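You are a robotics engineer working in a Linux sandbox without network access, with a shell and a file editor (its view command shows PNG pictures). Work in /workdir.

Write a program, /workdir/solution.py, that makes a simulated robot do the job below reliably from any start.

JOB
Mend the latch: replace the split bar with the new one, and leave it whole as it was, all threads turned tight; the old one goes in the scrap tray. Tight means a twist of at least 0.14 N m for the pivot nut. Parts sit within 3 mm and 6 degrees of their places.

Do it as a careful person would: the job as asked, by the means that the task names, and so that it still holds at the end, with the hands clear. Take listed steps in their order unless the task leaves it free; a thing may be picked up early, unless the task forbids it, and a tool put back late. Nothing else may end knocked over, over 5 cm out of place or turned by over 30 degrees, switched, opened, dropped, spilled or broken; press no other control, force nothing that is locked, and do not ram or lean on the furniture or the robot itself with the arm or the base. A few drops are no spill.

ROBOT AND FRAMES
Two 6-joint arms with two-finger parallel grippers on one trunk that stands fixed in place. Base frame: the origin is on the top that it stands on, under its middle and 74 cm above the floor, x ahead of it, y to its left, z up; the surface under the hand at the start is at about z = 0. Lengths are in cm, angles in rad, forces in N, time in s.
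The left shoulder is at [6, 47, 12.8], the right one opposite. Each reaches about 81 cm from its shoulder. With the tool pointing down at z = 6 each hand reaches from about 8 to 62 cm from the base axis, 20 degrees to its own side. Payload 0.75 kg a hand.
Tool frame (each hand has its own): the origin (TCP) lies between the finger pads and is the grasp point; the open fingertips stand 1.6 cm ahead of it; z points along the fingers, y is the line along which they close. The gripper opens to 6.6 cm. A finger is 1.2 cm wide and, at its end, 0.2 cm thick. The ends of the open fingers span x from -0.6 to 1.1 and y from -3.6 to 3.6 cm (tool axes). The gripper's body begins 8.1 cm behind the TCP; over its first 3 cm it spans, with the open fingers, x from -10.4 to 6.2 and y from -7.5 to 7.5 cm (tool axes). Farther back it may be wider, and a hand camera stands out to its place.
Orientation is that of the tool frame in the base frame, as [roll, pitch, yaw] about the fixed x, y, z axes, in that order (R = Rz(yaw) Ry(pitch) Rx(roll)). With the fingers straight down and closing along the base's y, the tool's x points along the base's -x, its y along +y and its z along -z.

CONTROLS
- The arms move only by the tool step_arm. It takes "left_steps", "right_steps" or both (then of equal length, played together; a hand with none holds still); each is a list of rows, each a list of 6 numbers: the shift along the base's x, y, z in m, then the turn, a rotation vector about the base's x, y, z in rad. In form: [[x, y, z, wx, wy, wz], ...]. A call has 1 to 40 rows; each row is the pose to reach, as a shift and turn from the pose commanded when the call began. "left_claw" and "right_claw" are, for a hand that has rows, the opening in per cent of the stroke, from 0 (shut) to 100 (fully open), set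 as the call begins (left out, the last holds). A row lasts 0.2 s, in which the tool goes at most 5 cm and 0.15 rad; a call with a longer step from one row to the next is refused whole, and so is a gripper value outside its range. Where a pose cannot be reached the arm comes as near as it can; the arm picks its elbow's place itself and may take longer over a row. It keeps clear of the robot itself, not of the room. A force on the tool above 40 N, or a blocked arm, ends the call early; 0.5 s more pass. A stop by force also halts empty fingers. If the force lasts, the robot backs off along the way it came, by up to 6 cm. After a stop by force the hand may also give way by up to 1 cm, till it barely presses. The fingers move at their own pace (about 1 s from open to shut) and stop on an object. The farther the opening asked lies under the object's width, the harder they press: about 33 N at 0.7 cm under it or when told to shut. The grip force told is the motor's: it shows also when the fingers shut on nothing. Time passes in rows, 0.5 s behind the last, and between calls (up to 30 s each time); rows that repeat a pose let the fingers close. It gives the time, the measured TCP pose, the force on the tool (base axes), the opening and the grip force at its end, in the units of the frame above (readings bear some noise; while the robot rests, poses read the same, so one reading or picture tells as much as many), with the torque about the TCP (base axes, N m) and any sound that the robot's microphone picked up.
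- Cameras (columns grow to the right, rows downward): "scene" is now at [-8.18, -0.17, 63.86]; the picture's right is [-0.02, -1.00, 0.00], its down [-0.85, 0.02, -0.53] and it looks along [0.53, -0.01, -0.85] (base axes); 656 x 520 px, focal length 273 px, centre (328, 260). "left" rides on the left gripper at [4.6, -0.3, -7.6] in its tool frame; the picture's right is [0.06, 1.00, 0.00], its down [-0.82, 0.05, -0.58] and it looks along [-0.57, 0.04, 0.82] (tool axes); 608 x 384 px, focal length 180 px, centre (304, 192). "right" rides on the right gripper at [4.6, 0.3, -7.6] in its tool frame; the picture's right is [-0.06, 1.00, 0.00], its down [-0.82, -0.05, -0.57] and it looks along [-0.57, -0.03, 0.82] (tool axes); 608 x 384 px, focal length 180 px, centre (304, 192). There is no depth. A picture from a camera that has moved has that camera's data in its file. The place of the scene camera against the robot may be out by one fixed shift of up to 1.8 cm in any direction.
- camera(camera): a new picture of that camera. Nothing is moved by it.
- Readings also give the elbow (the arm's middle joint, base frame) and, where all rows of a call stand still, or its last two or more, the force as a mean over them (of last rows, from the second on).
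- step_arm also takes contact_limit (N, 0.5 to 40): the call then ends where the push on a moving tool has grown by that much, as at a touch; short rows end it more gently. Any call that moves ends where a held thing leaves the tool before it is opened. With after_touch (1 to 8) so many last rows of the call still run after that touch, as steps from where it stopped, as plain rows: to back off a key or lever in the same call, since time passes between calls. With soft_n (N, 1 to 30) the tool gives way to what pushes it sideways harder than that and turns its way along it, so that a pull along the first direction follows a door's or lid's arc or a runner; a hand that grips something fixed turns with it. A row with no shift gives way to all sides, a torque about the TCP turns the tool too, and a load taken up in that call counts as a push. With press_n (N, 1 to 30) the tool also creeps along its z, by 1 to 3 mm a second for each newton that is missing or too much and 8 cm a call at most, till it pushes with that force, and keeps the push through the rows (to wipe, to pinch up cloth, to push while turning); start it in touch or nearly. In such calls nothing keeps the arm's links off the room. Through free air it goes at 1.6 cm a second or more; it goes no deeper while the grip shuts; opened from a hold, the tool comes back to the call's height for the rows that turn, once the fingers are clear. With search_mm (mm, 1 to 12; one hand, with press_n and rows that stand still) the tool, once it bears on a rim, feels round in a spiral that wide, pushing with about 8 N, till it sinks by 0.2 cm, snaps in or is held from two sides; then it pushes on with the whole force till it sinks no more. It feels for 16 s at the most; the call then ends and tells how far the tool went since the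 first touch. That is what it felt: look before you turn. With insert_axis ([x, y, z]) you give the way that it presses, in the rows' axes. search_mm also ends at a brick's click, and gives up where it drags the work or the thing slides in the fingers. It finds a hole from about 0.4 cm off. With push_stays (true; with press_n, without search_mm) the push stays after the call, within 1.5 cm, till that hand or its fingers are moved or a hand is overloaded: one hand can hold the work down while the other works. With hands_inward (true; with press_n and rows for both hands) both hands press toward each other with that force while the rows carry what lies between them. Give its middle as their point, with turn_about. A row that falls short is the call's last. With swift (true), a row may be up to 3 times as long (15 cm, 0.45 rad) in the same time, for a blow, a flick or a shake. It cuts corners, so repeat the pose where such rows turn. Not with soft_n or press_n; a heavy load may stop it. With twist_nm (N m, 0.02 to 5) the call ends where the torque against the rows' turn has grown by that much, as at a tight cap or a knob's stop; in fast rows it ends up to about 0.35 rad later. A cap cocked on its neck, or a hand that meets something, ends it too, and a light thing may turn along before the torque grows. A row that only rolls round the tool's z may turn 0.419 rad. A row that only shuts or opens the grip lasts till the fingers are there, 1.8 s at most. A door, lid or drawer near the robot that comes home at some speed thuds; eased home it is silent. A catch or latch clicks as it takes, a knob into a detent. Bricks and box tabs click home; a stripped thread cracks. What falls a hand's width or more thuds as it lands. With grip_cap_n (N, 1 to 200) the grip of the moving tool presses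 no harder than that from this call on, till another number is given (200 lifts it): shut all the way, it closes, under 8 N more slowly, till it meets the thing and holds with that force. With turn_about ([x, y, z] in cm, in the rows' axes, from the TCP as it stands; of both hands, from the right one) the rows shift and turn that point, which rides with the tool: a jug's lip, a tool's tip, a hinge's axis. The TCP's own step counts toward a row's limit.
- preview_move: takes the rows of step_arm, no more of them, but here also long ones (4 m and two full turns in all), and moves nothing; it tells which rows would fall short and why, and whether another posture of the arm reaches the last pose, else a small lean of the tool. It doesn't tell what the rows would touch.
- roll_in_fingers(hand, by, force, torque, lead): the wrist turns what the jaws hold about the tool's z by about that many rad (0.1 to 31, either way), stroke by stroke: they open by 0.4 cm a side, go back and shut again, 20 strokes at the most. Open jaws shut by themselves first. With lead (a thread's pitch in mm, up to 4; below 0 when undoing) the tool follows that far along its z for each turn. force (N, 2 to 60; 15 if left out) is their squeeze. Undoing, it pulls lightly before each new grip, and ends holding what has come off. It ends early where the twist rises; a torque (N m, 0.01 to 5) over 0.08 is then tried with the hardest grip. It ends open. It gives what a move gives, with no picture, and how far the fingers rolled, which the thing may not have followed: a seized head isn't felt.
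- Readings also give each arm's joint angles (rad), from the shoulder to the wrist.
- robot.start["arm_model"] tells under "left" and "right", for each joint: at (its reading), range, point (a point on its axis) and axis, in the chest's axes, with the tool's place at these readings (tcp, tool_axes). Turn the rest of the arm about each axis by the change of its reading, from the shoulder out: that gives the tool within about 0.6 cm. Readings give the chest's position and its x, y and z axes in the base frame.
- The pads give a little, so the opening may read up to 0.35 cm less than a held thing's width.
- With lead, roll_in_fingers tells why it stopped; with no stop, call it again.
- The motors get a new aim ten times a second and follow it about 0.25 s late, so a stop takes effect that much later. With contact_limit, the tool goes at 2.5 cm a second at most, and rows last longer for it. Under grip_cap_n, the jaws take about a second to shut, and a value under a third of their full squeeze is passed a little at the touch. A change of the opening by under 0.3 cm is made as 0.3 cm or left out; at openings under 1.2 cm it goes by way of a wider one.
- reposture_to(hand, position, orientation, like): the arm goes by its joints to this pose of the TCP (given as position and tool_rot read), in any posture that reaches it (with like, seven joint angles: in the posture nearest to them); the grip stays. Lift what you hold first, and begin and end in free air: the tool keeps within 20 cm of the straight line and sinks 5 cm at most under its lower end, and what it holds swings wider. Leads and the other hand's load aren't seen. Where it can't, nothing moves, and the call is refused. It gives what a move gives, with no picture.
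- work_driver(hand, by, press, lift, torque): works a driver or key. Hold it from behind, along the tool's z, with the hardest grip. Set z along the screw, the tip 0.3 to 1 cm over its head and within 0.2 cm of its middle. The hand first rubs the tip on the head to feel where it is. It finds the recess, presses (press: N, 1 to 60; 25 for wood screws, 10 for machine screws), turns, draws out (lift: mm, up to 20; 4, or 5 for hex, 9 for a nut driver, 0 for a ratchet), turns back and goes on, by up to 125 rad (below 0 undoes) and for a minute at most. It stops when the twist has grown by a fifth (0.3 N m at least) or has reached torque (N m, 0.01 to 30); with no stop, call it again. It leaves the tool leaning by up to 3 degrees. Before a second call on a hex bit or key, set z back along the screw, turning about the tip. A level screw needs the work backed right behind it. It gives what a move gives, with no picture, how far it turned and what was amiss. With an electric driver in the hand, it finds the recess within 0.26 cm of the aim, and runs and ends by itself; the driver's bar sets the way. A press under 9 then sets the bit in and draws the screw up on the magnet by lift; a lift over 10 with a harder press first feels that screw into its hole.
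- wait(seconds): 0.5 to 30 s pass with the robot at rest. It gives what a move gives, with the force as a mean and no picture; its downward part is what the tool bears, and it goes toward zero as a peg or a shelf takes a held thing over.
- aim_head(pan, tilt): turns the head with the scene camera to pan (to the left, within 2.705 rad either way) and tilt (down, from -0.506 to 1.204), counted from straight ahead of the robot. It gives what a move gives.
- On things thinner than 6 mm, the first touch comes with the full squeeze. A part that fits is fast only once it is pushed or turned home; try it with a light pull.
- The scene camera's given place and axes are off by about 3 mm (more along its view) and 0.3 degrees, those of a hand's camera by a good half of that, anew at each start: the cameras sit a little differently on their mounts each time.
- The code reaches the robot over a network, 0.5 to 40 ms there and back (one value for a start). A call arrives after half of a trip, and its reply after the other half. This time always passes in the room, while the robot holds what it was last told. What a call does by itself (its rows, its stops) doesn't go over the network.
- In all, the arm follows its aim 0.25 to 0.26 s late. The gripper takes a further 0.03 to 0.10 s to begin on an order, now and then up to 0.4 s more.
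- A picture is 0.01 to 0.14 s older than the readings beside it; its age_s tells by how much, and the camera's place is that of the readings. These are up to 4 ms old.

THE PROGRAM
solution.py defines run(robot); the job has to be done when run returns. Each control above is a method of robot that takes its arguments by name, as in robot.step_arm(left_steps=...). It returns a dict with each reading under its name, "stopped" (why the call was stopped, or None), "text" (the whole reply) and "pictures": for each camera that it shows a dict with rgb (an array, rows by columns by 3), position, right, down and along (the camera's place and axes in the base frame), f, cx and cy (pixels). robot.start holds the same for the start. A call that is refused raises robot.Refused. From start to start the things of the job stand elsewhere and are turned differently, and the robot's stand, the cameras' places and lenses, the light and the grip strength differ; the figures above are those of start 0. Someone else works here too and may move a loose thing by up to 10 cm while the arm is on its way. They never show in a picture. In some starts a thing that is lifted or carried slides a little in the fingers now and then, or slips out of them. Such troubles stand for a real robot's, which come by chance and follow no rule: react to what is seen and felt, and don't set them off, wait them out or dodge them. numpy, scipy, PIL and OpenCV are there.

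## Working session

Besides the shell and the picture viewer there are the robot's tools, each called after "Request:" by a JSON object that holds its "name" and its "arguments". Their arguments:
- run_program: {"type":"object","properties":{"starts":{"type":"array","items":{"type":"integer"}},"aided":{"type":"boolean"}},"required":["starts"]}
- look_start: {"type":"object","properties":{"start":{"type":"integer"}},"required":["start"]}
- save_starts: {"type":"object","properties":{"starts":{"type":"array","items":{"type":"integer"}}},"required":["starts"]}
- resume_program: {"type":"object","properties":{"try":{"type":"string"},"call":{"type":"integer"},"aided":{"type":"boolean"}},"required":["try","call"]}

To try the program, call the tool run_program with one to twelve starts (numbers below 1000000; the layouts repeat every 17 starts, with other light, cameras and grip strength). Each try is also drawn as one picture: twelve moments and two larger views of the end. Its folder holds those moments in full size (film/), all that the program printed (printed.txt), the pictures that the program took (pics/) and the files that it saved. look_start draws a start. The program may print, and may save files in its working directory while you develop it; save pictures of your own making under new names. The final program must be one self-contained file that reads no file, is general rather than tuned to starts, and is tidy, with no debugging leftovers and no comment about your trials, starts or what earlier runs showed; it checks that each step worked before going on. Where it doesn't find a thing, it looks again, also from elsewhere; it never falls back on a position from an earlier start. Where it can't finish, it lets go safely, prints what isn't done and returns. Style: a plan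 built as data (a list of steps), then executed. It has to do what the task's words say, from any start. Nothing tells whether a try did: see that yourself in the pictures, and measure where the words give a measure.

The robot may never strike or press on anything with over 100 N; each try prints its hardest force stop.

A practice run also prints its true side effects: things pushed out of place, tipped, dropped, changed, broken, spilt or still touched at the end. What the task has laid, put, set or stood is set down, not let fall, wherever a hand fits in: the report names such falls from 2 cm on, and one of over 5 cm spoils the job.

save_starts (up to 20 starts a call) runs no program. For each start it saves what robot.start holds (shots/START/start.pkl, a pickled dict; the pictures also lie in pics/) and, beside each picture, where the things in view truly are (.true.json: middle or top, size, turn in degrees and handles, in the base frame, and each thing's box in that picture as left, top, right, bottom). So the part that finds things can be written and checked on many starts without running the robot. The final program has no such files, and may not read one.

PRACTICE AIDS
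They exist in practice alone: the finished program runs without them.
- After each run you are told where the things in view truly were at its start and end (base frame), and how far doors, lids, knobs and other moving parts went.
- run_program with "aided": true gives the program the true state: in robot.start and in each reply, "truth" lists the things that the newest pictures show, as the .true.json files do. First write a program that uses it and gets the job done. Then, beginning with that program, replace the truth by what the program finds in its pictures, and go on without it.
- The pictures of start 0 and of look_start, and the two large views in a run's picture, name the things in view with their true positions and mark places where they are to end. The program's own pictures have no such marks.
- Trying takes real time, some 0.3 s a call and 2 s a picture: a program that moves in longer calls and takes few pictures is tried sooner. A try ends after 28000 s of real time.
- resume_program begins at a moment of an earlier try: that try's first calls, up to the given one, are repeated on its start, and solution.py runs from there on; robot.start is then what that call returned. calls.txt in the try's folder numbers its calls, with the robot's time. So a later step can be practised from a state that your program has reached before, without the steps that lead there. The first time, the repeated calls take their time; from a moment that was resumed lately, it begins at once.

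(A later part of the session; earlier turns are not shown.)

```bash
cd /workdir && cat src/g_skills.py src/h_plan.py
```

```text
# ---------------------------------------------------------------- handling

SWING = 5.7 * DEG  # here the bar is out from under the keeper, and still short of the staple's pin
SWEEP = 2.75  # the wrist turns the nut from this far on one side to as far on the other
STROKE_RISE = 0.11  # how far the nut travels in one such sweep
NUT_FREE = 4.4  # the height of the nut's underside where the thread ends


class Handler(Bench):
    """Taking, carrying, laying and fitting parts."""

    def __init__(self, robot):
        super().__init__(robot)
        self.router = Router(self)

    def look(self, hand):
        """At the latch: learn where the hand and what it holds truly are."""
        picture = hand.picture()
        if not self.sight_board(hand, picture):
            raise Mishap("the latch board is not in sight")
        if hand.held and not self.sight_held(hand, picture):
            raise Mishap(f"the {hand.held} is not in sight")

    def take(self, hand, name, grip):
        """Look at a part on the way down to it, and shut the fingers on it."""
        self.travel(hand, shifted(self.places[name] @ grip, UP * 6), WIDTHS[name] + GAPE)
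        for height, doubt in ((3.5, 1.0), (0, 0.4)):
            if name in self.fitted:
                self.look(hand)
            elif self.sight_part(hand, name, doubt) > 1 + 2.5 * doubt:
                raise Mishap(f"the {name} has moved")
            goal = shifted(self.places[name] @ grip, UP * height)
            if not height and hand.move(goal, contact_limit=20):
                raise Mishap(f"the fingers met something on their way to the {name}")
            hand.settle(goal, 0.25)
        self.grasp(hand, name, grip)

    def grasp(self, hand, name, grip):
        """Shut the fingers, which centres the part between them and squares it to the pads."""
        hand.jaws(0)
        if abs(hand.width / WIDTHS[name] - 1) > 0.18:
            hand.jaws(WIDTHS[name] + GAPE)
            raise Mishap(f"the fingers did not get hold of the {name}")
        miss = difference(inverse(hand.tool) @ self.places[name] @ grip, np.eye(4))
        hand.held, hand.hold = name, displaced(np.eye(4), miss * (1, 0, 1, 0, 1, 0)) @ inverse(grip)

    def release(self, hand, rise=0.0):
        name = hand.held
        self.places[name], hand.held = self.place(name), None
        hand.jaws(WIDTHS[name] + GAPE)
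        if rise and hand.move(shifted(hand.tool, UP * rise)):
            raise Mishap(f"the fingers did not come clear of the {name}")

    def bring(self, hand, place, tolerance):
        """Close in on a pose for the held part."""
        hand.settle(place @ inverse(hand.hold), tolerance)

    def lift(self, hand):
        """Raise the held part straight up to its carrying height, and hold it level."""
        name = hand.held
        rise = CARRY_HEIGHT[name] - self.place(name)[2, 3]
        if rise > 0.5 and hand.move(shifted(hand.tool, UP * rise), stride=0.6):
            raise Mishap(f"the {name} is caught")
        self.fitted.discard(name)
        picture = hand.picture()
        self.sight_board(hand, picture)
        if not self.sight_held(hand, picture):
            raise Mishap(f"the {name} is not in sight")
        place = self.place(name)
        if apply(place, MODELS[name].corners)[:, 2].min() < CARRY_HEIGHT[name] - 1.3:
            hand.move(flat(*place[:2, 3], CARRY_HEIGHT[name], heading(place)) @ inverse(hand.hold))

    def carry(self, hand, target):
        """Take the held part to above a pose."""
        if hand.follow(self.router.route(hand, raised(target, CARRY_HEIGHT[hand.held]))):
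            raise Mishap(f"the {hand.held} did not get through")

    def lay(self, hand, target):
        """Set the held part down, let go, and see how it lies."""
        name = hand.held
        picture = hand.picture()
        self.sight_board(hand, picture)
        self.sight_held(hand, picture)
        self.bring(hand, shifted(target, UP * 3), 0.3)
        for _ in range(2):
            hand.move(shifted(target @ inverse(hand.hold), -UP * 0.9), stride=0.5, contact_limit=8)
            if (hand.tool - target @ inverse(hand.hold))[2, 3] < 0.8:
                break
        else:
            raise Mishap(f"something is in the way of the {name}")
        spot = self.place(name) @ middle(name)
        self.release(hand, 5)
        self.places[name] = flat(*spot[:2, 3], target[2, 3], heading(spot)) @ inverse(middle(name))
        self.sight_part(hand, name, 0.6)

    def fetch(self, name, targets, purpose):
        """Bring a part to above one of the targets, by a stopover if need be; give hand and target."""
        self.locate(name)
        for _ in range(3):
            hand = self.holder(name)
            if not hand:
                hand, grip, _ = self.router.next_leg(name, targets, purpose)
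                self.take(hand, name, grip)
            if name in self.fitted and name == "nut":
                self.unscrew(hand)
            elif name in self.fitted and name.endswith("bar"):
                self.swing(hand, SWING)
            self.lift(hand)
            target = self.router.next_leg(name, targets, purpose)[2]
            self.carry(hand, target)
            if any(target is one for one in targets):
                return hand, target
            self.lay(hand, target)
        raise Mishap(f"the {name} could not be brought to its place")

    def swing(self, hand, angle):
        """Turn the held bar about the stud."""
        for _ in range(5):
            self.look(hand)
            miss = angle - heading(self.on_board(hand.held))
            if abs(miss) < 0.5 * DEG:
                return
            if self.nudge(hand, miss):
                break
        raise Mishap(f"the {hand.held} does not swing")

    def nudge(self, hand, angle):
        goal = turned(hand.tool, UP * angle, self.places["board"][:3, 3])
        return hand.follow(hand.path(hand.tool, goal, swing=0.02))

    def insert(self, hand, seat, rim, slack):
        """Work the held part down its stud or pins, whose tops stand `rim` above its seat."""
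        self.look(hand)
        self.bring(hand, shifted(seat, UP * (rim + 1.2)), 0.5)
        self.look(hand)
        hand.approach(shifted(seat, UP * (rim + 0.45)) @ inverse(hand.hold))
        aim, shoves = hand.tool[2, 3], 0
        while shoves < 7 and aim > (seat @ inverse(hand.hold))[2, 3] - 1.5:
            if hand.tool[2, 3] - aim < 0.27:
                hand.command([[0, 0, -0.125, 0, 0, 0], [0, 0, -0.25, 0, 0, 0]])
                aim -= 0.25
                continue
            self.look(hand)
            miss = (seat - self.place(hand.held))[:3, 3]
            if miss[2] > -slack and norm(miss[:2]) < 0.3:
                return
            hand.shove(miss[:2], 0.7 + 0.12 * shoves)
            shoves += 1
        raise Mishap(f"the {hand.held} does not go on")

    def comes_off(self, hand):
        """Try the held part with a light pull."""
        height = hand.tool[2, 3]
        for _ in range(3):
            hand.command(np.zeros((5, 6)), press_n=4, insert_axis=[0, 0, 1])
            if hand.tool[2, 3] - height > 0.7:
                return True
            if hand.force[2] < -9:
                break
        return False

    def nut_grip(self, hand, roll, height):
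        """The tool's pose on the nut at this height on the stud, with the wrist at this turn."""
        stud = self.places["board"][:3, 3]
        return downward(*stud[:2], height + 2.3, hand.bearing(stud) + roll)

    def regrip(self, hand, roll, height):
        """Let go of the nut, turn the wrist back and take hold again."""
        self.release(hand, 0.8)
        hand.spin(roll - hand.roll(hand.tool))
        hand.settle(self.nut_grip(hand, roll, height), 0.3)
        grip = grips("nut", "move")[0]
        self.places["nut"] = flat(*self.places["board"][:2, 3], height, heading(hand.tool @ inverse(grip)))
        self.grasp(hand, "nut", grip)

    def unscrew(self, hand):
        """Turn the held nut back, sweep by sweep, till it lifts off."""
        height = self.place("nut")[2, 3]
        for _ in range(14):
            angle = SWEEP - hand.roll(hand.tool)
            hand.spin(angle)
            height = min(height + STROKE_RISE * angle / (2 * SWEEP), NUT_FREE)
            if height > NUT_FREE - 0.25 and self.comes_off(hand):
                return
            self.regrip(hand, -SWEEP, height)
        raise Mishap("the nut does not come off")

    # After a mishap.

    def put_down(self, hand):
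        """Get a part out of the fingers: on a free spot if it can be carried there, else where it is."""
        name = hand.held
        try:
            if name not in self.fitted:
                self.lift(hand)
                spot = self.router.next_leg(name, [], "move")[2]
                self.carry(hand, spot)
                self.lay(hand, spot)
        except Mishap:
            if hand.held and not hand.emptied:
                hand.move(shifted(hand.tool, -UP * hand.tool[2, 3]), stride=0.5, contact_limit=10)
        if hand.held:
            self.release(hand)
            if name not in self.fitted:
                self.forget(name)

    def recover(self, let_go):
        """Note what has slipped away, lay down what is held if so asked, and raise the empty hands."""
        for hand in self.hands:
            if hand.emptied:
                name = hand.held
                self.release(hand)
                self.forget(name)
            if hand.held and let_go:
                self.put_down(hand)
            if not hand.held and hand.tool[2, 3] < TRAVEL_HEIGHT - 1:
                hand.move(raised(hand.tool, TRAVEL_HEIGHT))

# ---------------------------------------------------------------- the job

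ASIDE = {"nut": flat(-4.4, 2.4, BOARD_TOP), "staple": flat(-5.4, -13, BOARD_TOP, np.pi / 2)}
TRAY_FLOOR = 0.4
TRAY_HALF = np.array([4.9, 14.9])
AJAR = 2.3 * DEG  # here the bar lies midway between the staple's legs
TIGHT = 0.14  # N m
WRIST_FRICTION = 0.12  # N m


class Mender(Handler):
    """The steps of the job. Each checks its result, and can be begun again after a mishap."""

    def put_aside(self, name):
        hand, target = self.fetch(name, turnings(name, self.places["board"] @ ASIDE[name]), "move")
        self.lay(hand, target)

    def in_tray(self):
        place = inverse(self.places["tray"]) @ self.place("old bar")
        points = footprint("old bar", place, 0)
        return np.all(np.abs(points[:, :2]) < TRAY_HALF + 0.5) and points[:, 2].max() < 2

    def scrap(self):
        self.locate("tray")
        self.locate("old bar")
        if self.holder("old bar") or not self.in_tray():
            bed = flat(0, 0, TRAY_FLOOR)
            targets = [place @ inverse(middle("old bar"))
                       for place in turnings("tray", self.places["tray"] @ bed)]
            hand, target = self.fetch("old bar", targets, "move")
            target = inverse(self.places["tray"]) @ target
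            if self.sight_part(hand, "tray") > 4:
                raise Mishap("the tray has moved")
            self.lay(hand, self.places["tray"] @ target)
        if not self.in_tray():
            raise Mishap("the old bar does not lie in the tray")

    def check_seated(self, hand, name, play):
        """Look at a part that was let go on the latch, and make sure that it is in its place."""
        self.sight_part(hand, name, 0.3)
        across, upward = self.unseated(name)
        if across > 0.5:
            self.fitted.discard(name)
        if across > 0.35 or upward > play:
            raise Mishap(f"the {name} does not sit in its place")

    def fit_bar(self):
        seat = self.places["board"] @ SEATS["new bar"] @ flat(0, 0, 0, SWING)
        hand, _ = self.fetch("new bar", [seat], "mount")
        self.insert(hand, seat, rim=2.5, slack=0.2)
        self.fitted.add("new bar")
        hand.command([[0, 0, 0.5, 0, 0, 0]])
        self.swing(hand, AJAR)
        self.release(hand, 5)
        self.check_seated(hand, "new bar", 0.4)

    def bar_off(self, angle):
        return abs(heading(self.on_board("new bar")) - angle)

    def turn_bar(self, angle, beyond=0.0):
        """Swing the new bar on its stud to an angle, and lean on it a little beyond if so asked."""
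        hand = self.holder("new bar")
        if not hand:
            takings = [(self.router.effort(one, "new bar", self.places["new bar"], grip), one, grip)
                       for one in self.hands for grip in (bar_grip(5.5), bar_grip(7))]
            _, hand, grip = min(takings, key=lambda taking: taking[0])
            self.take(hand, "new bar", grip)
        self.swing(hand, angle)
        if beyond:
            self.nudge(hand, beyond)
        self.release(hand, 5)
        self.check_seated(hand, "new bar", 0.4)

    def fit_staple(self):
        self.locate("new bar")
        if self.holder("new bar") or self.bar_off(AJAR) > 1.6 * DEG:
            if self.holder("staple"):
                self.put_aside("staple")
            self.turn_bar(AJAR)
        hand, seat = self.fetch("staple", [self.places["board"] @ SEATS["staple"]], "mount")
        self.sight_part(hand, "new bar", 0.3)
        if self.bar_off(AJAR) > 2 * DEG:
            raise Mishap("the new bar lies in the way of the staple")
        hand.heard = ""
        self.insert(hand, seat, rim=1.25, slack=0.5)
        self.fitted.add("staple")
        self.release(hand, 3)
        self.places["staple"] = seat
        self.check_seated(hand, "staple", 0.7)
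        self.snap_home(hand, seat)
        self.check_seated(hand, "staple", 0.4)

    def snap_home(self, hand, seat):
        """Press on the staple with the shut fingertips till it is heard to snap on."""
        grip = min(grips("staple", "mount"), key=lambda one: abs(hand.roll(seat @ one) - hand.roll(hand.tool)))
        hand.jaws(0)
        for along, force in ((0, 24), (0, 30), (2.5, 30), (-2.5, 30)):
            hand.settle(seat @ pose((along, 0, 1.9)) @ grip, 0.3)
            hand.press(force)
            hand.move(seat @ pose((along, 0, 4)) @ grip)
            if hand.heard.rfind("snap") > hand.heard.rfind("pop"):
                hand.jaws(WIDTHS["staple"] + GAPE)
                return
        raise Mishap("the staple does not snap home")

    def close_latch(self):
        self.locate("new bar")
        self.turn_bar(0, -1 * DEG)
        if self.bar_off(0) > 0.8 * DEG:
            raise Mishap("the latch is not closed")

    def start_nut(self):
        tip = flat(*self.places["board"][:2, 3], NUT_FREE)
        hand, _ = self.fetch("nut", turnings("nut", tip), "mount")
        hand.move(self.nut_grip(hand, SWEEP, NUT_FREE + 1.4))
        self.insert(hand, tip @ flat(0, 0, 0, heading(self.place("nut"))), rim=0.3, slack=0.15)
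        self.fitted.add("nut")
        hand.spin(-SWEEP - hand.roll(hand.tool), 0.2)
        if self.comes_off(hand):
            self.fitted.discard("nut")
            raise Mishap("the nut does not catch its thread")

    def wind_home(self, hand):
        """Turn the nut on in small steps; tell whether it has come up tight."""
        twists = []
        while len(twists) < 16 and hand.roll(hand.tool) > -ROLL_LIMIT + 0.04:
            hand.spin(-0.04)
            twists.append(hand.torque[2] - WRIST_FRICTION)
            if twists[-1] > 2.5 * TIGHT:
                return True
        return len(twists) == 16 and np.median(twists[-6:]) > 1.2 * TIGHT

    def tighten_nut(self):
        self.locate("nut")
        if "nut" not in self.fitted:
            self.start_nut()
        hand = self.holder("nut")
        if not hand:
            hand, grip, _ = self.router.next_leg("nut", turnings("nut", self.places["nut"]), "mount")
            self.take(hand, "nut", grip)
        home = SEATS["nut"][2, 3]
        height = np.clip(self.place("nut")[2, 3], home, NUT_FREE - STROKE_RISE)
        for _ in range(12):
            self.regrip(hand, SWEEP, height)
            stopped = hand.spin(-SWEEP - hand.roll(hand.tool), 0.145, twist_nm=0.08)
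            height = max(home, height - STROKE_RISE)
            if stopped and self.wind_home(hand):
                break
        else:
            self.start_nut()
            raise Mishap("the nut did not come up tight, and was started anew")
        self.release(hand, 5)
        self.places["nut"] = self.places["board"] @ SEATS["nut"]
        self.sight_part(hand, "nut", 0.3)
        if self.unseated("nut")[1] > 0.3:
            self.start_nut()
            raise Mishap("the nut was cocked, and was started anew")

    def inspect(self):
        """Look at the latch and into the tray once more, and take the hands away."""
        for name in ("new bar", "staple", "nut", "tray", "old bar"):
            self.locate(name)
        hand, _ = self.close_view((self.places["board"] @ middle("board"))[:2, 3])
        for name in ("staple", "nut", "new bar"):
            self.check_seated(hand, name, 0.4)
        if self.bar_off(0) > 1.0 * DEG:
            self.close_latch()
            self.tighten_nut()
            raise Mishap("the latch had come open, and was closed again")
        for hand in self.hands:
            self.park(hand)


PLAN = [
    ("find the latch, the tray and the new bar", Mender.survey, ()),
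    ("unscrew the pivot nut and lay it aside", Mender.put_aside, ("nut",)),
    ("pull the staple off and lay it aside", Mender.put_aside, ("staple",)),
    ("lay the split bar in the scrap tray", Mender.scrap, ()),
    ("set the new bar on the stud", Mender.fit_bar, ()),
    ("press the staple back on", Mender.fit_staple, ()),
    ("close the latch", Mender.close_latch, ()),
    ("start the pivot nut on its thread", Mender.start_nut, ()),
    ("turn the pivot nut tight", Mender.tighten_nut, ()),
    ("look the work over and take the hands clear", Mender.inspect, ()),
]
ATTEMPTS = 8


def succeeds(mender, action, *arguments):
    try:
        action(mender, *arguments)
        return True
    except (Mishap, mender.robot.Refused) as mishap:
        print("Mishap:", mishap)
        return False


def carry_out(mender, action, arguments):
    """Try a step till it works; every third time, begin again with empty hands."""
    for attempt in range(1, ATTEMPTS + 1):
        if succeeds(mender, action, *arguments):
            return True
        succeeds(mender, Mender.recover, attempt % 3 == 0)
    return False


def run(robot):
    mender = Mender(robot)
    for number, (title, action, arguments) in enumerate(PLAN):
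        if not carry_out(mender, action, arguments):
            succeeds(mender, Mender.recover, True)
            for hand in mender.hands:
                succeeds(mender, Mender.park, hand)
            print("Not done:", "; ".join(step[0] for step in PLAN[number:]))
            return
        print("Done:", title)
```

```bash
cd /workdir && cat dev/harness.py dev/l.py dev/s.sh dev/build.py dev/ed.py dev/full.py dev/show.py dev/refit.py; ls; ls runs 2>/dev/null | tail -30
```

```text
# ================= development harness (not part of the final program)
import pickle as _pk, time as _time, os as _os
np.set_printoptions(precision=2, suppress=True, linewidth=200)
_log = open('log.txt', 'w', buffering=1); _print = print
def print(*a):
    _print(*a, file=_log)
    if str(a[0]).startswith(('Mishap', 'Not done', '!!')): _print('#%d' % SPY.n, *a)
NAMES = {'split bar': 'old bar', 'new bar': 'new bar', 'latch staple': 'staple', 'pivot nut': 'nut', 'scrap tray': 'tray'}
BENCH_ = [None]; _seen = {}
def watch(truth):
    b = BENCH_[0]
    for t in truth:
        name = NAMES.get(t['name'])
        if not name or b is None: continue
        held = b.holder(name) is not None; c = np.array(t['centre']); old = _seen.get(name); _seen[name] = (c, held, t['tilt'])
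        if old and not held and not old[1] and (norm(c - old[0]) > 1.6 or abs(t['tilt'] - old[2]) > 8): print('!! %s went %s -> %s tilt %s' % (name, old[0], c, t['tilt']))
class Spy:
    def __init__(s, robot, start=None, n=0):
        s._r = robot; s.start = start or robot.start; s.Refused = robot.Refused; s.n = n; s.truth = []; s.last = dict(robot.start); s.shots = 0
    def __getattr__(s, name):
        f = getattr(s._r, name)
        def call(**kw):
            rep = f(**kw); s.n += 1
            s.last.update({k: v for k, v in rep.items() if k != 'pictures'})
            if name == 'camera':
                s.truth = rep.get('truth', []); s.shots += 1; watch(s.truth)
                tr = ' '.join('%s%s y%s t%s' % (t['name'].split()[-1] if 'bar' not in t['name'] else t['name'], t['centre'], t['yaw'], t.get('tilt')) for t in s.truth if t['name'] in ('split bar', 'new bar', 'latch staple', 'pivot nut', 'scrap tray'))
                print('#%d camera %s %s' % (s.n, kw['camera'], tr))
                d = dict(s.last); d['pictures'] = rep['pictures']; d['truth'] = s.truth
                if KEEP: _pk.dump(d, open('shot_%03d.pkl' % s.n, 'wb'))
                return rep
            h = 'left' if 'left_steps' in kw or kw.get('hand') == 'left' else 'right'
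            rows = kw.get(h + '_steps')
            extra = {k: v for k, v in kw.items() if not k.endswith('_steps')}
            txt = [l for l in rep['text'].split('\n') if not l.startswith(('t:', 'left_', 'right_', 'chest', 'head ', 'left joints', 'right joints'))]
            print('#%d %s t%.0f' % (s.n, h[0] if name == 'step_arm' else name, rep.get('t', 0)), ('%dx%s' % (len(rows), np.array(rows[-1]) * (100, 100, 100, 1, 1, 1))) if rows else '', extra or '',
                  'p', rep.get(h + '_position'), 'r', rep.get(h + '_tool_rot'), 'F', rep.get(h + '_wrist_force'), 'T', rep.get(h + '_ft_torque'), 'w', rep.get(h + '_width'), [t[:330] for t in txt] or '')
            return rep
        return call
KEEP = True
SPY = None
_fit = fit
def _draw(pic, r, sc=1.5):
    im = cv2.resize(np.clip(pic.rgb[..., ::-1] - 6, 0, 255).astype('u1'), None, fx=sc, fy=sc, interpolation=cv2.INTER_CUBIC)
    if hasattr(r, 'debug'):
        o, px, dist, st, miss = r.debug
        for p, n, d, s, m in zip(px, o.normal, dist, st, miss):
            q = (p + n * (d - m) + .5) * sc - .5
            cv2.circle(im, tuple((q * 16).astype(int)), 16, (0, 255, 0) if s > .5 and abs(m) < 1 else ((0, 0, 255) if s <= .5 else (255, 0, 255)), -1, cv2.LINE_AA, 4)
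    return im
_count = [0]
def fit(picture, model, guess, pivot, spread, others=(), carried=(), **kw):
    r = _fit(picture, model, guess, pivot, spread, others, carried, **kw)
    name = [k for k, m in MODELS.items() if m is model][0]
    _count[0] += 1
    c = r.pose @ middle(name) if name != 'board' else r.pose
    print('     fit%d %s sup %.2f ext %.0f at %s yaw %.1f tilt %.1f change %s %s' % (_count[0], name, r.support, r.extent, c[:3, 3], heading(c) / DEG, tilt(c) / DEG, getattr(r, 'change', np.zeros(6))[:3], getattr(r, 'change', np.zeros(6))[3:] / DEG))
    if KEEP:
        cv2.imwrite('fit_%03d.jpg' % _count[0], _draw(picture, r))
        mn = lambda things: [([k for k, m in {**MODELS, **FINGERS}.items() if m is t][0], p) for t, p in things]
        _pk.dump((SPY.n, picture.camera, name, guess, pivot, spread, mn(others), mn(carried)), open('fit_%03d.pkl' % _count[0], 'wb'))
    return r
def save_state(b, tag):
    st = dict(start={k: v for k, v in SPY.start.items()}, last=dict(SPY.last), n=SPY.n, bench={k: v for k, v in b.__dict__.items() if k not in ('robot', 'hands', 'router')},
              hands=[{k: v for k, v in h.__dict__.items() if k != 'robot'} for h in b.hands])
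    _pk.dump(st, open('state_%03d.pkl' % SPY.n, 'wb')); print('=== state', SPY.n, tag)
def open_bench(robot, state=None):
    global SPY
    if state is None:
        SPY = Spy(robot); return Mender(SPY)
    st = _pk.loads(state)
    SPY = Spy(robot, st['start'], st['n']); SPY.last = st['last']
    b = Mender(SPY); b.__dict__.update(st['bench'])
    for h, d in zip(b.hands, st['hands']): h.__dict__.update(d)
    return b

def run_plan(robot, state=None, first=0, last=99):
    import traceback
    b = open_bench(robot, state)
    t0 = _time.time(); BENCH_[0] = b
    for number, (title, action, arguments) in list(enumerate(PLAN))[first:last]:
        ok = carry_out(b, action, arguments)
        print('@@@ step', number, title, 'OK' if ok else 'FAILED', 'calls', SPY.n, 'real %.0f s' % (_time.time() - t0))
        if not ok:
            succeeds(b, Mender.recover, True); print('Not done', title)
            return
        save_state(b, 'after step %d' % number)
    _print('ALL DONE', [h.heard for h in b.hands])
#!/usr/bin/env python3
"""l.py RUN FROM TO [things,comma] [width]: the log between two call numbers, compactly"""
import sys, re, glob, os
run, a, b = sys.argv[1], int(sys.argv[2]), int(sys.argv[3])
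only = sys.argv[4].split(',') if len(sys.argv) > 4 else None
width = int(sys.argv[5]) if len(sys.argv) > 5 else 190
d = sorted(glob.glob('/workdir/runs/' + run) or glob.glob('/workdir/runs/' + run + '*'))[0]
f = d + '/log.txt' if os.path.exists(d + '/log.txt') else d + '/printed.txt'
n = 0
for l in open(f):
    m = re.match(r'#(\d+) ', l)
    if m: n = int(m.group(1))
    if not a <= n <= b or l.startswith('==='): continue
    l = re.sub(r'\s+', ' ', l.strip()).replace('[ ', '[').replace(' ]', ']').replace(', ', ',')
    l = re.sub(r'; the commanded pose.*| change .*|\((left|right) hand\)| \[\]$', '', l)
    l = re.sub(r'(\d\.\d\d)\d{4,}', r'\1', l); l = re.sub(r"'(left|right)_claw'", 'claw', l); l = l.replace('-0. ', '0 ').replace('0. ', '0 ')
    if ' camera ' in l and only:
        l = re.sub(r' (new bar|staple|nut|split bar|tray)\[[^]]*\] y\S+ t\S+', lambda m: m.group(0) if m.group(1) in only else '', l)
    if l.startswith('fit'):
        if only and 'board' not in only and ' board ' in l:
            if float(re.search(r'sup (\S+)', l).group(1)) > 0.78: continue
        l = '   ' + l
    elif not os.environ.get('T'): l = re.sub(r' T \[[^]]*\]', '', l)
    print(l[:width])
#!/bin/bash
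# summary of runs
for d in "$@"; do for r in runs/$d*; do echo -n "== ${r#runs/} "; f=$r/log.txt; [ -f $f ] || f=$r/printed.txt; grep -hE "^Mishap|^!!|@@@|heard|Traceback|Error|^Not done|stopped in row.*(blocked|above|40)" $f | sed -E 's/^(#[0-9]+) .*heard: ([^]]*)\]/\1 \2/; s/^@@@ step ([0-9]+) .* OK calls ([0-9]+) real ([0-9]+) s/[\1 #\2]/;s/^@@@ step ([0-9]+) .* FAILED calls ([0-9]+) real ([0-9]+) s/[\1 FAILED #\2]/; s/Mishap: the/M:/' | cut -c1-140 | tr '\n' ' '; echo; done; done
"""build.py [script] [state.pkl]: concatenate src + harness + script into solution.py; 'final' leaves the harness out"""
import sys, glob, re, base64, pickle, zlib
src = '\n'.join(open(f).read() for f in sorted(glob.glob('/workdir/src/*.py')))
if sys.argv[1] == 'final':
    src = ''.join(l for l in src.splitlines(True) if 'result.debug' not in l)
else:
    state = 'None'
    if len(sys.argv) > 2:
        st = pickle.load(open(sys.argv[2], 'rb'))
        for p in st['start']['pictures'].values(): p['rgb'] = p['rgb'][:8, :8].copy()
        state = "__import__('base64').b64decode(%r)" % base64.b64encode(pickle.dumps(st))
    src += open('/workdir/dev/harness.py').read() + '\nSTATE = ' + state + '\n' + open(sys.argv[1]).read()
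open('/workdir/solution.py', 'w').write(src)
def sub(f,a,b,n=1):
    f='/workdir/'+f
    s=open(f).read(); assert s.count(a)>=1,(f,a); assert n==0 or s.count(a)==n,(s.count(a),a); open(f,'w').write(s.replace(a,b))
def between(f,a,b,new):
    f='/workdir/'+f
    s=open(f).read(); i=s.index(a); j=s.index(b,i+1) if b else len(s); open(f,'w').write(s[:i]+new+s[j:])
A='src/a_head.py'; B='src/b_models.py'; C='src/c_vision.py'; D='src/d_arms.py'; E='src/e_bench.py'; F='src/f_routes.py'; G='src/g_skills.py'; H='src/h_plan.py'
def run(robot):
    run_plan(robot, STATE)
"""show.py run k [k...]: redo saved fits with the current source and draw them to v/a.png"""
import sys; sys.path.insert(0,'dev')
from t9 import *
import os
if os.environ.get('PATCH'): exec(os.environ['PATCH']); M.update(MODELS)
def drawfit(pic, r, sc=1.5):
    im = cv2.resize(np.clip(pic.rgb[..., ::-1] - 6, 0, 255).astype('u1'), None, fx=sc, fy=sc, interpolation=cv2.INTER_CUBIC)
    if hasattr(r, 'debug'):
        o, px, dist, st, miss = r.debug
        for p, n, d, s, m in zip(px, o.normal, dist, st, miss):
            q = (p + n * (d - m) + .5) * sc - .5
            cv2.circle(im, tuple((q * 16).astype(int)), 18, (0, 255, 0) if s > .5 and abs(m) < 1.3 else ((0, 0, 255) if s <= .5 else (255, 0, 255)), -1, cv2.LINE_AA, 4)
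    return im
if __name__=='__main__':
    ims=[]
    for k in sys.argv[2:]:
        pic,r,name=load(sys.argv[1],int(k)); im=drawfit(pic,r,1.3)
        cv2.putText(im,'%s %s sup %.2f ext %.0f'%(k,name,r.support,r.extent),(5,18),0,0.6,(0,255,255),1); ims.append(im)
    mont(ims,'v/a.png',2,1)
"""refit.py name run...: redo the saved fits of one thing with the current source and compare with the truth"""
import sys, pickle, glob, os
exec('\n'.join(open(f).read() for f in sorted(glob.glob('/workdir/src/[abc]*.py'))))
np.set_printoptions(precision=2, suppress=True, linewidth=200)
TN = {'nut': 'pivot nut', 'staple': 'latch staple', 'old bar': 'split bar', 'new bar': 'new bar', 'tray': 'scrap tray'}
ALL = {**MODELS, **FINGERS}
def fits(run):
    for f in sorted(glob.glob(run + '/fit_*.pkl')):
        n, cam, name, guess, pivot, spread, others, carried = pickle.load(open(f, 'rb'))
        shots = sorted(s for s in glob.glob(run + '/shot_*.pkl') if int(s[-7:-4]) <= n)
        yield f, shots[-1], cam, name, guess, pivot, spread, [(ALL[k], p) for k, p in others], [(ALL[k], p) for k, p in carried]
def load(shot, cam):
    d = pickle.load(open(shot, 'rb')); key = list(d['pictures'])[0]
    return d, key, Picture(d['pictures'][key], cam)
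if __name__ == '__main__':
    if os.environ.get('PATCH'): exec(os.environ['PATCH']); ALL = {**MODELS, **FINGERS}
    for run in sys.argv[2:]:
        for f, shot, cam, name, guess, pivot, spread, others, carried in fits(run):
            if name != sys.argv[1]: continue
            d, key, pic = load(shot, cam)
            if key == 'scene': continue
            r = fit(pic, MODELS[name], guess, pivot, spread, others, carried)
            t = {x['name']: x for x in d['truth']}
            out = ''
            board = [p for m, p in others if m is MODELS['board']]
            if name in TN and TN[name] in t and 'latch keeper' in t and board:
                off = np.array(t['latch keeper']['centre']) - (-2.7, -24.6, 3.6) - board[0][:3, 3]
                c = MODELS[name].corners; mid = apply(r.pose, (c.min(0) + c.max(0)) / 2)
                out = 'err %s yaw %.1f (true %s) tilt %.1f (true %s)' % (mid + off - t[TN[name]]['centre'], heading(r.pose) / DEG - 90, t[TN[name]]['yaw'], tilt(r.pose) / DEG, t[TN[name]]['tilt'])
            print(f[-22:], 'sup %.2f ext %3.0f' % (r.support, r.extent), out)
dev
pics
runs
shots
solution.py
src
start0
v
014_start1
015_start1
016_start1
017_start1
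018_start1
019_start1
020_start1
021_start1
022_start2
022_start3
023_start10
023_start11
023_start4
023_start5
023_start6
023_start7
023_start8
023_start9
024_start10
024_start12
024_start13
024_start14
024_start15
024_start16
024_start17
024_start18
024_start19
024_start6
024_start8
024_start9
```

```bash
cd /workdir && dev/s.sh 024; echo; dev/l.py 024_start6 1 80 nut,board 200
```

```text
== 024_start10 [0 #8] [1 #85] #93 pop' [2 #102] [3 #128] [4 #168] #198 snap' [5 #202] [6 #218] [7 #249] [8 #308] [9 #316] 
== 024_start12 [0 #8] [1 #85] #93 pop' [2 #103] M: fingers met something on their way to the old bar M: fingers met something on their way to the old bar M: fingers met something on their way to the old bar M: right hand met something M: right hand met something M: fingers met something on their way to the old bar M: fingers met something on their way to the old bar M: fingers met something on their way to the old bar [3 FAILED #180] Not done lay the split bar in the scrap tray 
== 024_start13 [0 #8] [1 #81] #90 pop' [2 #99] [3 #141] [4 #184] M: latch board is not in sight M: staple does not snap home #282 snap' [5 #286] [6 #300] [7 #324] [8 #380] [9 #386] 
== 024_start14 [0 #8] [1 #83] #90 pop' [2 #99] !! nut went [33.2 20.5  3.5] -> [33.5 17.5  3.5] tilt 0 [3 #147] [4 #193] #226 snap' [5 #230] [6 #243] [7 #267] M: fingers did not come clear of the nut M: left hand did not get through M: left hand did not get through [8 #372] [9 #379] 
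== 024_start15 [0 #8] [1 #82] #90 pop' [2 #99] [3 #137] [4 #178] #226 snap' [5 #230] [6 #243] M: nut does not catch its thread [7 #283] [8 #349] [9 #355] 
== 024_start16 [0 #8] [1 #86] #94 pop' [2 #103] [3 #127] M: new bar does not go on M: new bar does not go on [4 #240] M: staple does not snap home #319 snap' [5 #323] [6 #336] [7 #368] [8 #434] [9 #440] 
== 024_start17 [0 #8] [1 #83] #92 pop' [2 #101] [3 #140] [4 #201] #236 snap' [5 #240] [6 #255] [7 #280] [8 #333] [9 #339] 
== 024_start18 [0 #8] M: nut slipped out of the left hand [1 #99] #109 pop' [2 #118] [3 #159] [4 #202] #251 snap' [5 #255] [6 #274] [7 #298] [8 #359] [9 #365] 
== 024_start19 [0 #8] [1 #78] #85 pop' [2 #94] [3 #131] [4 #176] #212 snap' [5 #216] [6 #231] [7 #253] [8 #307] [9 #313] 
== 024_start6 [0 #8] M: nut slipped out of the right hand !! nut went [37.7 -2.   4.9] -> [33.9 -4.2  3.8] tilt 93 M: nut is nowhere to be seen M: nut is nowhere to be seen M: nut is nowhere to be seen M: nut is nowhere to be seen M: nut is nowhere to be seen M: nut is nowhere to be seen M: nut is nowhere to be seen [1 FAILED #261] Not done unscrew the pivot nut and lay it aside 
== 024_start8 [0 #8] [1 #87] #94 pop' [2 #104] #122 r t191 3x[-0.21 -0.73  2.11  0.19  0.03  0.01]  p [37.97, -3.7, 6.17] r [3.117, -0.093, 1.766] F [-3.3, -4.5, -3.9] T [0.19, -0.09, -0. M: old bar slipped out of the right hand M: old bar is not where it was !! staple went [ 32.3 -10.1   3.6] -> [33.7 -3.5  3.6] tilt 0 M: old bar is not where it was M: old bar is not where it was M: old bar is not where it was M: old bar is not where it was M: old bar is not where it was M: old bar is not where it was [3 FAILED #181] Not done lay the split bar in the scrap tray 
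== 024_start9 [0 #8] [1 #84] #92 pop' [2 #101] [3 #140] [4 #196] M: staple does not snap home #289 snap' [5 #293] [6 #306] [7 #329] [8 #387] [9 #393] 

#1 l t2 7x[-15.84 -11.12 -4.08 -0.01 -0.02 -0.] p [23.78,36.03,25.24] r [-3.131,0.009,3.14] F [3.6,-1.2,2.5] w 6.61
#2 r t4 6x[-8.44 8.96 -4.78 0.01 -0.02 -0.] p [23.84,-36.21,25.24] r [3.136,0.004,3.14] F [3.4,0.8,3.4] w 6.61
#3 aim_head t5 {'pan': 0.0,'tilt': 1.0} p [23.85,-36.19,25.16] r [3.138,0.004,3.14] F [3.4,0.8,3.3] w 6.61
#4 camera scene nut[37.7,-2.0,4.9] y-90.0 t0
   fit1 board sup 0.86 ext 82 at [38.07 -1.83 -0.33] yaw 0.0 tilt 0.1
   fit2 board sup 0.49 ext 57 at [38.13 -23.31 -0.43] yaw 179.9 tilt 0.1
#5 aim_head t9 {'pan': 0.0,'tilt': 1.0} p [23.83,-36.2,25.13] r [3.138,0.004,3.14] F [3.1,0.8,1.3] w 6.61
#6 camera scene nut[37.7,-2.0,4.9] y-90.0 t0
   fit3 tray sup 0.80 ext 108 at [37.02 -41.74 -0.03] yaw 90.1 tilt 0.1
   fit4 tray sup 0.36 ext 66 at [30.74 -41.73 0.] yaw 90.1 tilt 0.0
   fit5 tray sup 0.35 ext 56 at [43.7 -41.69 -0.03] yaw 90.4 tilt 0.0
#7 aim_head t13 {'pan': 0.0,'tilt': 1.0} p [23.81,-36.21,25.11] r [3.138,0.004,3.14] F [2.2,0.6,0.9] w 6.61
#8 camera scene nut[37.7,-2.0,4.9] y-90.0 t0
   fit6 new bar sup 0.97 ext 73 at [12.94 -20.68 0.01] yaw 57.5 tilt 0.0
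   fit7 new bar sup 0.84 ext 68 at [12.94 -20.68 0.01] yaw -122.5 tilt 0.0
@@@ step 0 find the latch,the tray and the new bar OK calls 8 real 30 s
#9 r t19 15x[14.21 34.56 -13.47 0 0.01 0.] {claw: 71.21} p [38.01,-1.96,10.95] r [-3.131,-0.005,-3.138] F [-6.5,-9.7,-1.9] w 4.69
#10 camera right nut[37.7,-2.0,4.9] y-90.0 t0
   fit8 board sup 0.93 ext 181 at [37.28 -2. 0.03] yaw 0.7 tilt 1.7
#11 r t20 2x[-0.18 -0.56 -0.68 0.04 0.01 0.01] p [37.56,-2.14,9.08] r [3.131,-0.028,-3.129] F [6.3,11.4,1.0] w 4.69
#12 r t21 2x[-0.02 -0.04 0.41 0.01 0 0.] p [37.52,-2.11,9.5] r [3.123,-0.024,-3.13] F [7.7,9.1,0.8] w 4.69
#13 camera right nut[37.7,-2.0,4.9] y-90.0 t0
   fit9 board sup 0.97 ext 156 at [38.08 -1.83 0.02] yaw -0.1 tilt 0.1
#14 r t24 3x[0.01 -0.16 -4.7 -0.02 0.01 -0.] {'contact_limit': 20} p [37.54,-2.32,6.33] r [3.117,-0.017,-3.129] F [0.3,0.7,2.1] w 4.69
#15 r t26 1x[0 0 0 0 0 0.] {claw: 0.0} p [37.51,-2.17,6.3] r [3.114,-0.017,-3.127] F [-5.4,-4.2,0.3] w 3.08
#16 r t28 10x[0 0 0 0.03 -0.16 3.7] p [37.76,-2.11,6.3] r [-3.095,-0.015,0.562] F [3.2,3.6,4.5] w 3.11
#17 r t29 1x[0 0 0 0 0 0.] {claw: 71.21} p [37.81,-2.02,6.29] r [-3.093,-0.019,0.564] F [3.1,5.7,1.1] w 4.69
#18 r t30 2x[0.15 0.2 1.22 0.01 -0.01 -0.01] p [37.57,-2.38,6.56] r [-3.103,0.002,0.562] F [-1.3,-1.9,-1.6] w 4.69
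#19 r t34 14x[0 0 0 0.01 0.36 -5.48] p [37.73,-2.47,6.63] r [-3.119,-0.024,1.354] F [-2.5,-3.6,-1.8] w 4.69
#20 r t35 2x[-0.73 0.39 -1.75 -0.03 0.02 0.01] p [37.13,-2.15,5.52] r [-3.108,-0.002,1.358] F [-5.7,-8.3,-0.7] w 4.69
#21 r t36 2x[0.62 -0.08 1.42 0.02 -0.02 0.] p [37.43,-2.05,6.21] r [-3.112,-0.009,1.358] F [0.8,0.6,-2.0] w 4.69
#22 r t37 1x[0 0 0 0 0 0.] {claw: 0.0} p [37.65,-2.05,6.22] r [-3.119,-0.012,1.358] F [4.4,6.6,-0.4] w 3.08
#23 r t41 14x[0 0 0 0.01 -0.21 5.49] p [37.7,-2.08,6.29] r [-3.126,0.009,0.559] F [3.7,4.8,1.5] w 3.08
#24 r t42 1x[0 0 0 0 0 0.] {claw: 71.21} p [37.71,-1.93,6.29] r [-3.119,0.003,0.569] F [4.0,4.8,0.8] w 4.69
#25 r t42 2x[0.03 0.04 2.01 0.01 -0.01 0.] p [37.64,-2.08,7.31] r [-3.121,0.004,0.571] F [1.8,1.8,-4.5] w 4.69
#26 r t46 14x[0 0 0 0 0.21 -5.5] p [37.76,-1.95,7.79] r [-3.108,-0.021,1.356] F [7.1,9.8,0.1] w 4.69
#27 r t47 2x[-0.65 -0.08 -0.8 0 -0.02 0.01] p [37.17,-2.1,6.96] r [-3.121,-0.019,1.363] F [7.7,9.3,-0.3] w 4.69
#28 r t48 2x[0.42 -0.03 -0.81 0 0.01 -0.01] p [37.28,-1.95,6.72] r [-3.126,-0.028,1.36] F [2.1,2.8,-1.1] w 4.69
#29 r t49 2x[0.25 -0.24 -0.52 -0.01 0.01 0.] p [37.53,-2.22,6.79] r [-3.115,-0.014,1.353] F [-6.3,-8.4,-0.6] w 4.69
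#30 r t50 2x[-0.47 0.15 -0.8 -0.01 0 0.01] p [37.49,-2.28,6.06] r [-3.117,-0.012,1.353] F [-2.8,-4.6,0.1] w 4.69
#31 r t50 1x[0 0 0 0 0 0.] {claw: 0.0} p [37.58,-2.33,6.08] r [-3.117,-0.012,1.353] F [-3.3,-5.6,0.7] w 3.08
#32 r t54 14x[0 0 0 0.06 -0.16 5.5] p [37.5,-2.23,6.12] r [-3.122,0.007,0.569] F [-0.6,-1.9,2.0] w 3.08
#33 r t55 1x[0 0 0 0 0 0.] {claw: 71.21} p [37.47,-2.25,6.12] r [-3.121,0.009,0.573] F [-3.0,-2.8,0.8] w 4.69
#34 r t56 2x[0.08 0.11 2. 0.02 -0.01 0.] p [37.35,-2.39,6.45] r [-3.124,0.017,0.574] F [2.1,0.9,-3.4] w 4.69
#35 r t59 14x[0 0 0 -0.02 0.2 -5.5] p [37.16,-1.9,6.92] r [-3.107,-0.014,1.375] F [4.0,6.5,-0.8] w 4.69
#36 r t60 2x[0.68 -0.81 -1.03 -0.01 0 -0.03] p [37.86,-2.65,6.14] r [-3.114,-0.004,1.342] F [6.3,8.8,0.7] w 4.69
#37 r t61 2x[-0.28 0.62 0.35 0.01 -0.01 0.02] p [37.86,-2.57,6.18] r [-3.114,-0.009,1.342] F [-1.0,-2.0,-2.7] w 4.69
#38 r t62 2x[-0.32 0.3 0.13 0 0 0.01] p [37.45,-2.15,6.21] r [-3.121,-0.01,1.358] F [3.4,4.5,-0.9] w 4.69
#39 r t63 1x[0 0 0 0 0 0.] {claw: 0.0} p [37.63,-2.22,6.23] r [-3.122,-0.012,1.358] F [0.9,0.8,-0.1] w 3.08
#40 r t66 14x[0 0 0 0.02 -0.17 5.49] p [37.55,-2.17,6.35] r [3.14,0.004,0.562] F [7.4,8.7,1.0] w 3.08
#41 r t67 1x[0 0 0 0 0 0.] {claw: 71.21} p [37.45,-2.01,6.29] r [-3.133,0.0,0.578] F [8.3,10.7,0.0] w 4.65
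#42 r t68 2x[0.14 0.2 1.22 0.01 -0.01 0.] p [37.55,-1.96,7.28] r [-3.133,0.0,0.578] F [4.3,4.9,-1.4] w 4.65
#43 r t71 14x[0 0 0 0.07 0.18 -5.5] p [37.38,-1.61,7.43] r [-3.123,-0.016,1.374] F [7.1,11.4,-0.5] w 4.65
#44 r t72 2x[0.09 -0.67 -0.22 0.01 0 -0.02] p [37.44,-2.29,7.34] r [-3.122,-0.019,1.342] F [7.1,10.1,0.0] w 4.65
#45 r t73 2x[0.18 0.22 -0.83 0 0 0.01] p [37.63,-2.16,7.32] r [-3.122,-0.03,1.351] F [-1.3,-1.3,0.4] w 4.65
#46 r t74 2x[-0.43 0.2 -0.9 -0.02 0.01 0.01] p [37.59,-2.22,6.91] r [-3.12,-0.021,1.351] F [-2.7,-3.8,1.7] w 4.65
#47 r t75 2x[-0.1 0.06 -0.49 -0.01 0.01 0.] p [37.45,-2.23,6.25] r [-3.114,-0.007,1.354] F [-6.4,-9.4,-2.0] w 4.65
#48 r t76 1x[0 0 0 0 0 0.] {claw: 0.0} p [37.6,-2.26,6.24] r [-3.117,-0.007,1.354] F [-2.7,-4.0,2.6] w 3.04
#49 r t79 14x[0 0 0 0.06 -0.14 5.5] p [37.57,-2.17,6.31] r [-3.126,0.012,0.559] F [0.5,-1.4,4.6] w 3.01
#50 r t81 5x[0 0 0 0 0 0.] {'press_n': 4,'insert_axis': [0,0,1]} p [37.57,-2.17,6.32] r [-3.127,0.016,0.567] F [-4.1,-7.2,-10.8] w 3.01
#51 r t82 1x[0 0 0 0 0 0.] {claw: 71.21} p [37.41,-2.25,6.33] r [-3.131,0.024,0.568] F [-2.4,-3.1,-2.8] w 4.69
#52 r t83 2x[0.07 0.1 2. 0.02 -0.01 -0.] p [37.42,-2.21,7.71] r [-3.126,0.016,0.569] F [0.3,-0.1,-3.2] w 4.69
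#53 r t86 14x[0 0 0 -0.03 0.14 -5.49] p [37.32,-1.7,8.07] r [-3.096,-0.009,1.377] F [7.6,11.9,0.0] w 4.69
#54 r t87 2x[0.19 -0.62 -0.75 0.01 -0.03 -0.02] p [37.39,-2.27,7.39] r [-3.124,-0.024,1.352] F [7.0,10.5,0.0] w 4.69
#55 r t88 2x[0.13 0.08 -0.86 -0.01 0.01 0.01] p [37.44,-2.29,7.28] r [-3.124,-0.024,1.351] F [-3.4,-3.4,-0.9] w 4.69
#56 r t89 2x[0.09 0.1 -0.75 -0.01 0.01 0.] p [37.48,-2.28,6.91] r [-3.119,-0.016,1.353] F [-6.5,-8.3,-0.2] w 4.69
#57 r t90 1x[0 0 0 0 0 0.] {claw: 0.0} p [37.61,-2.24,6.86] r [-3.115,-0.012,1.351] F [3.8,5.5,6.2] w 3.04
#58 r t93 14x[0 0 0 0.09 -0.17 5.5] p [37.53,-2.2,6.94] r [-3.126,0.014,0.56] F [-1.1,-0.6,5.7] w 3.04
#59 r t95 5x[0 0 0 0 0 0.] {'press_n': 4,'insert_axis': [0,0,1]} p [37.53,-2.2,6.95] r [-3.126,0.019,0.572] F [-6.7,-7.6,-8.2] w 3.04
#60 r t96 5x[0 0 0 0 0 0.] {'press_n': 4,'insert_axis': [0,0,1]} p [37.53,-2.2,6.95] r [-3.126,0.019,0.572] F [-4.8,-4.6,-6.1] w 3.04
#61 r t98 5x[0 0 0 0 0 0.] {'press_n': 4,'insert_axis': [0,0,1]} p [37.53,-2.2,6.95] r [-3.126,0.019,0.572] F [-5.4,-5.9,-8.2] w 3.04
#62 r t100 1x[0 0 0 0 0 0.] {claw: 71.21} p [37.58,-2.13,6.94] r [-3.124,0.015,0.573] F [3.3,4.1,1.6] w 4.65
#63 r t101 2x[0.02 0.03 2.01 0.01 -0.01 0.] p [37.58,-2.22,8.28] r [-3.126,0.017,0.573] F [0.7,1.8,-3.0] w 4.65
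#64 r t104 14x[0 0 0 -0.04 0.15 -5.5] p [37.78,-2.15,8.69] r [-3.103,-0.01,1.365] F [8.1,11.4,0.6] w 4.65
#65 r t105 2x[-0.72 0.05 -2.3 -0.01 -0.01 -0.] p [37.26,-2.25,6.52] r [-3.115,-0.007,1.347] F [7.1,9.6,-0.1] w 4.65
#66 r t106 1x[0 0 0 0 0 0.] {claw: 0.0} p [37.56,-2.44,6.51] r [-3.121,-0.01,1.344] F [3.1,2.0,-2.3] w 3.01
#67 r t109 14x[0 0 0 0.01 -0.18 5.5] p [37.41,-2.26,6.7] r [-3.128,0.002,0.557] F [7.5,10.3,0.5] w 3.01
#68 r t111 5x[0 0 0 0 0 0.] {'press_n': 4,'insert_axis': [0,0,1]} p [37.41,-2.26,6.71] r [-3.128,0.0,0.564] F [1.9,1.6,-9.1] w 3.01
#69 r t112 1x[0 0 0 0 0 0.] {claw: 71.21} p [37.48,-2.19,6.67] r [-3.126,-0.005,0.564] F [3.3,4.8,0.9] w 4.69
#70 r t113 2x[0.15 0.21 1.4 0.01 -0.01 0.] p [37.38,-2.28,7.94] r [-3.128,0.007,0.565] F [4.1,5.1,-2.2] w 4.69
#71 r t117 14x[0 0 0 0.02 0.16 -5.49] p [37.19,-1.88,8.29] r [-3.112,-0.014,1.379] F [7.5,9.7,-0.5] w 4.69
#72 r t118 2x[0.65 -0.83 -1.97 -0.01 0 -0.03] p [37.89,-2.59,6.73] r [-3.122,-0.008,1.341] F [5.2,6.7,1.2] w 4.69
#73 r t118 2x[-0.44 0.46 0 0.01 0 0.02] p [37.68,-2.54,6.69] r [-3.112,-0.01,1.34] F [1.6,2.0,-0.7] w 4.69
#74 r t119 2x[-0.15 0.35 0.04 0 0 0.01] p [37.42,-2.22,6.89] r [-3.117,-0.012,1.351] F [-3.6,-6.0,-2.2] w 4.69
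#75 r t120 1x[0 0 0 0 0 0.] {claw: 0.0} p [37.59,-2.34,6.93] r [-3.119,-0.01,1.351] F [-5.4,-8.2,0.1] w 3.04
#76 r t124 14x[0 0 0 0.05 -0.14 5.5] p [38.86,-1.47,6.92] r [-3.116,-0.049,0.548] F [21.9,29.1,-2.6] w 2.27
#77 r t125 5x[0 0 0 0 0 0.] {'press_n': 4,'insert_axis': [0,0,1]} p [37.93,-1.9,7.48] r [-3.131,-0.017,0.576] F [-2.3,-3.6,-0.3] w 0.0 ['stopped in row 4 : the held thing left the tool
Mishap: the nut slipped out of the right hand
#78 r t126 1x[0 0 0 0 0 0.] {claw: 71.21} p [38.02,-1.91,7.52] r [-3.131,-0.019,0.574] F [-3.7,-3.5,-0.9] w 4.65
#79 r t128 3x[0.15 0.21 3.94 0.01 -0.01 -0.] p [38.3,-1.66,10.92] r [-3.124,-0.03,0.573] F [-4.0,-4.5,-2.2] w 4.65
#80 r t133 27x[-3.78 -5.22 8.91 0.03 0.14 -2.77] {claw: 100.0} p [34.79,-6.56,19.96] r [3.117,-0.021,-2.194] F [2.0,2.5,0.4] w 6.54
!! nut went [37.7 -2. 4.9] -> [33.9 -4.2 3.8] tilt 93
```

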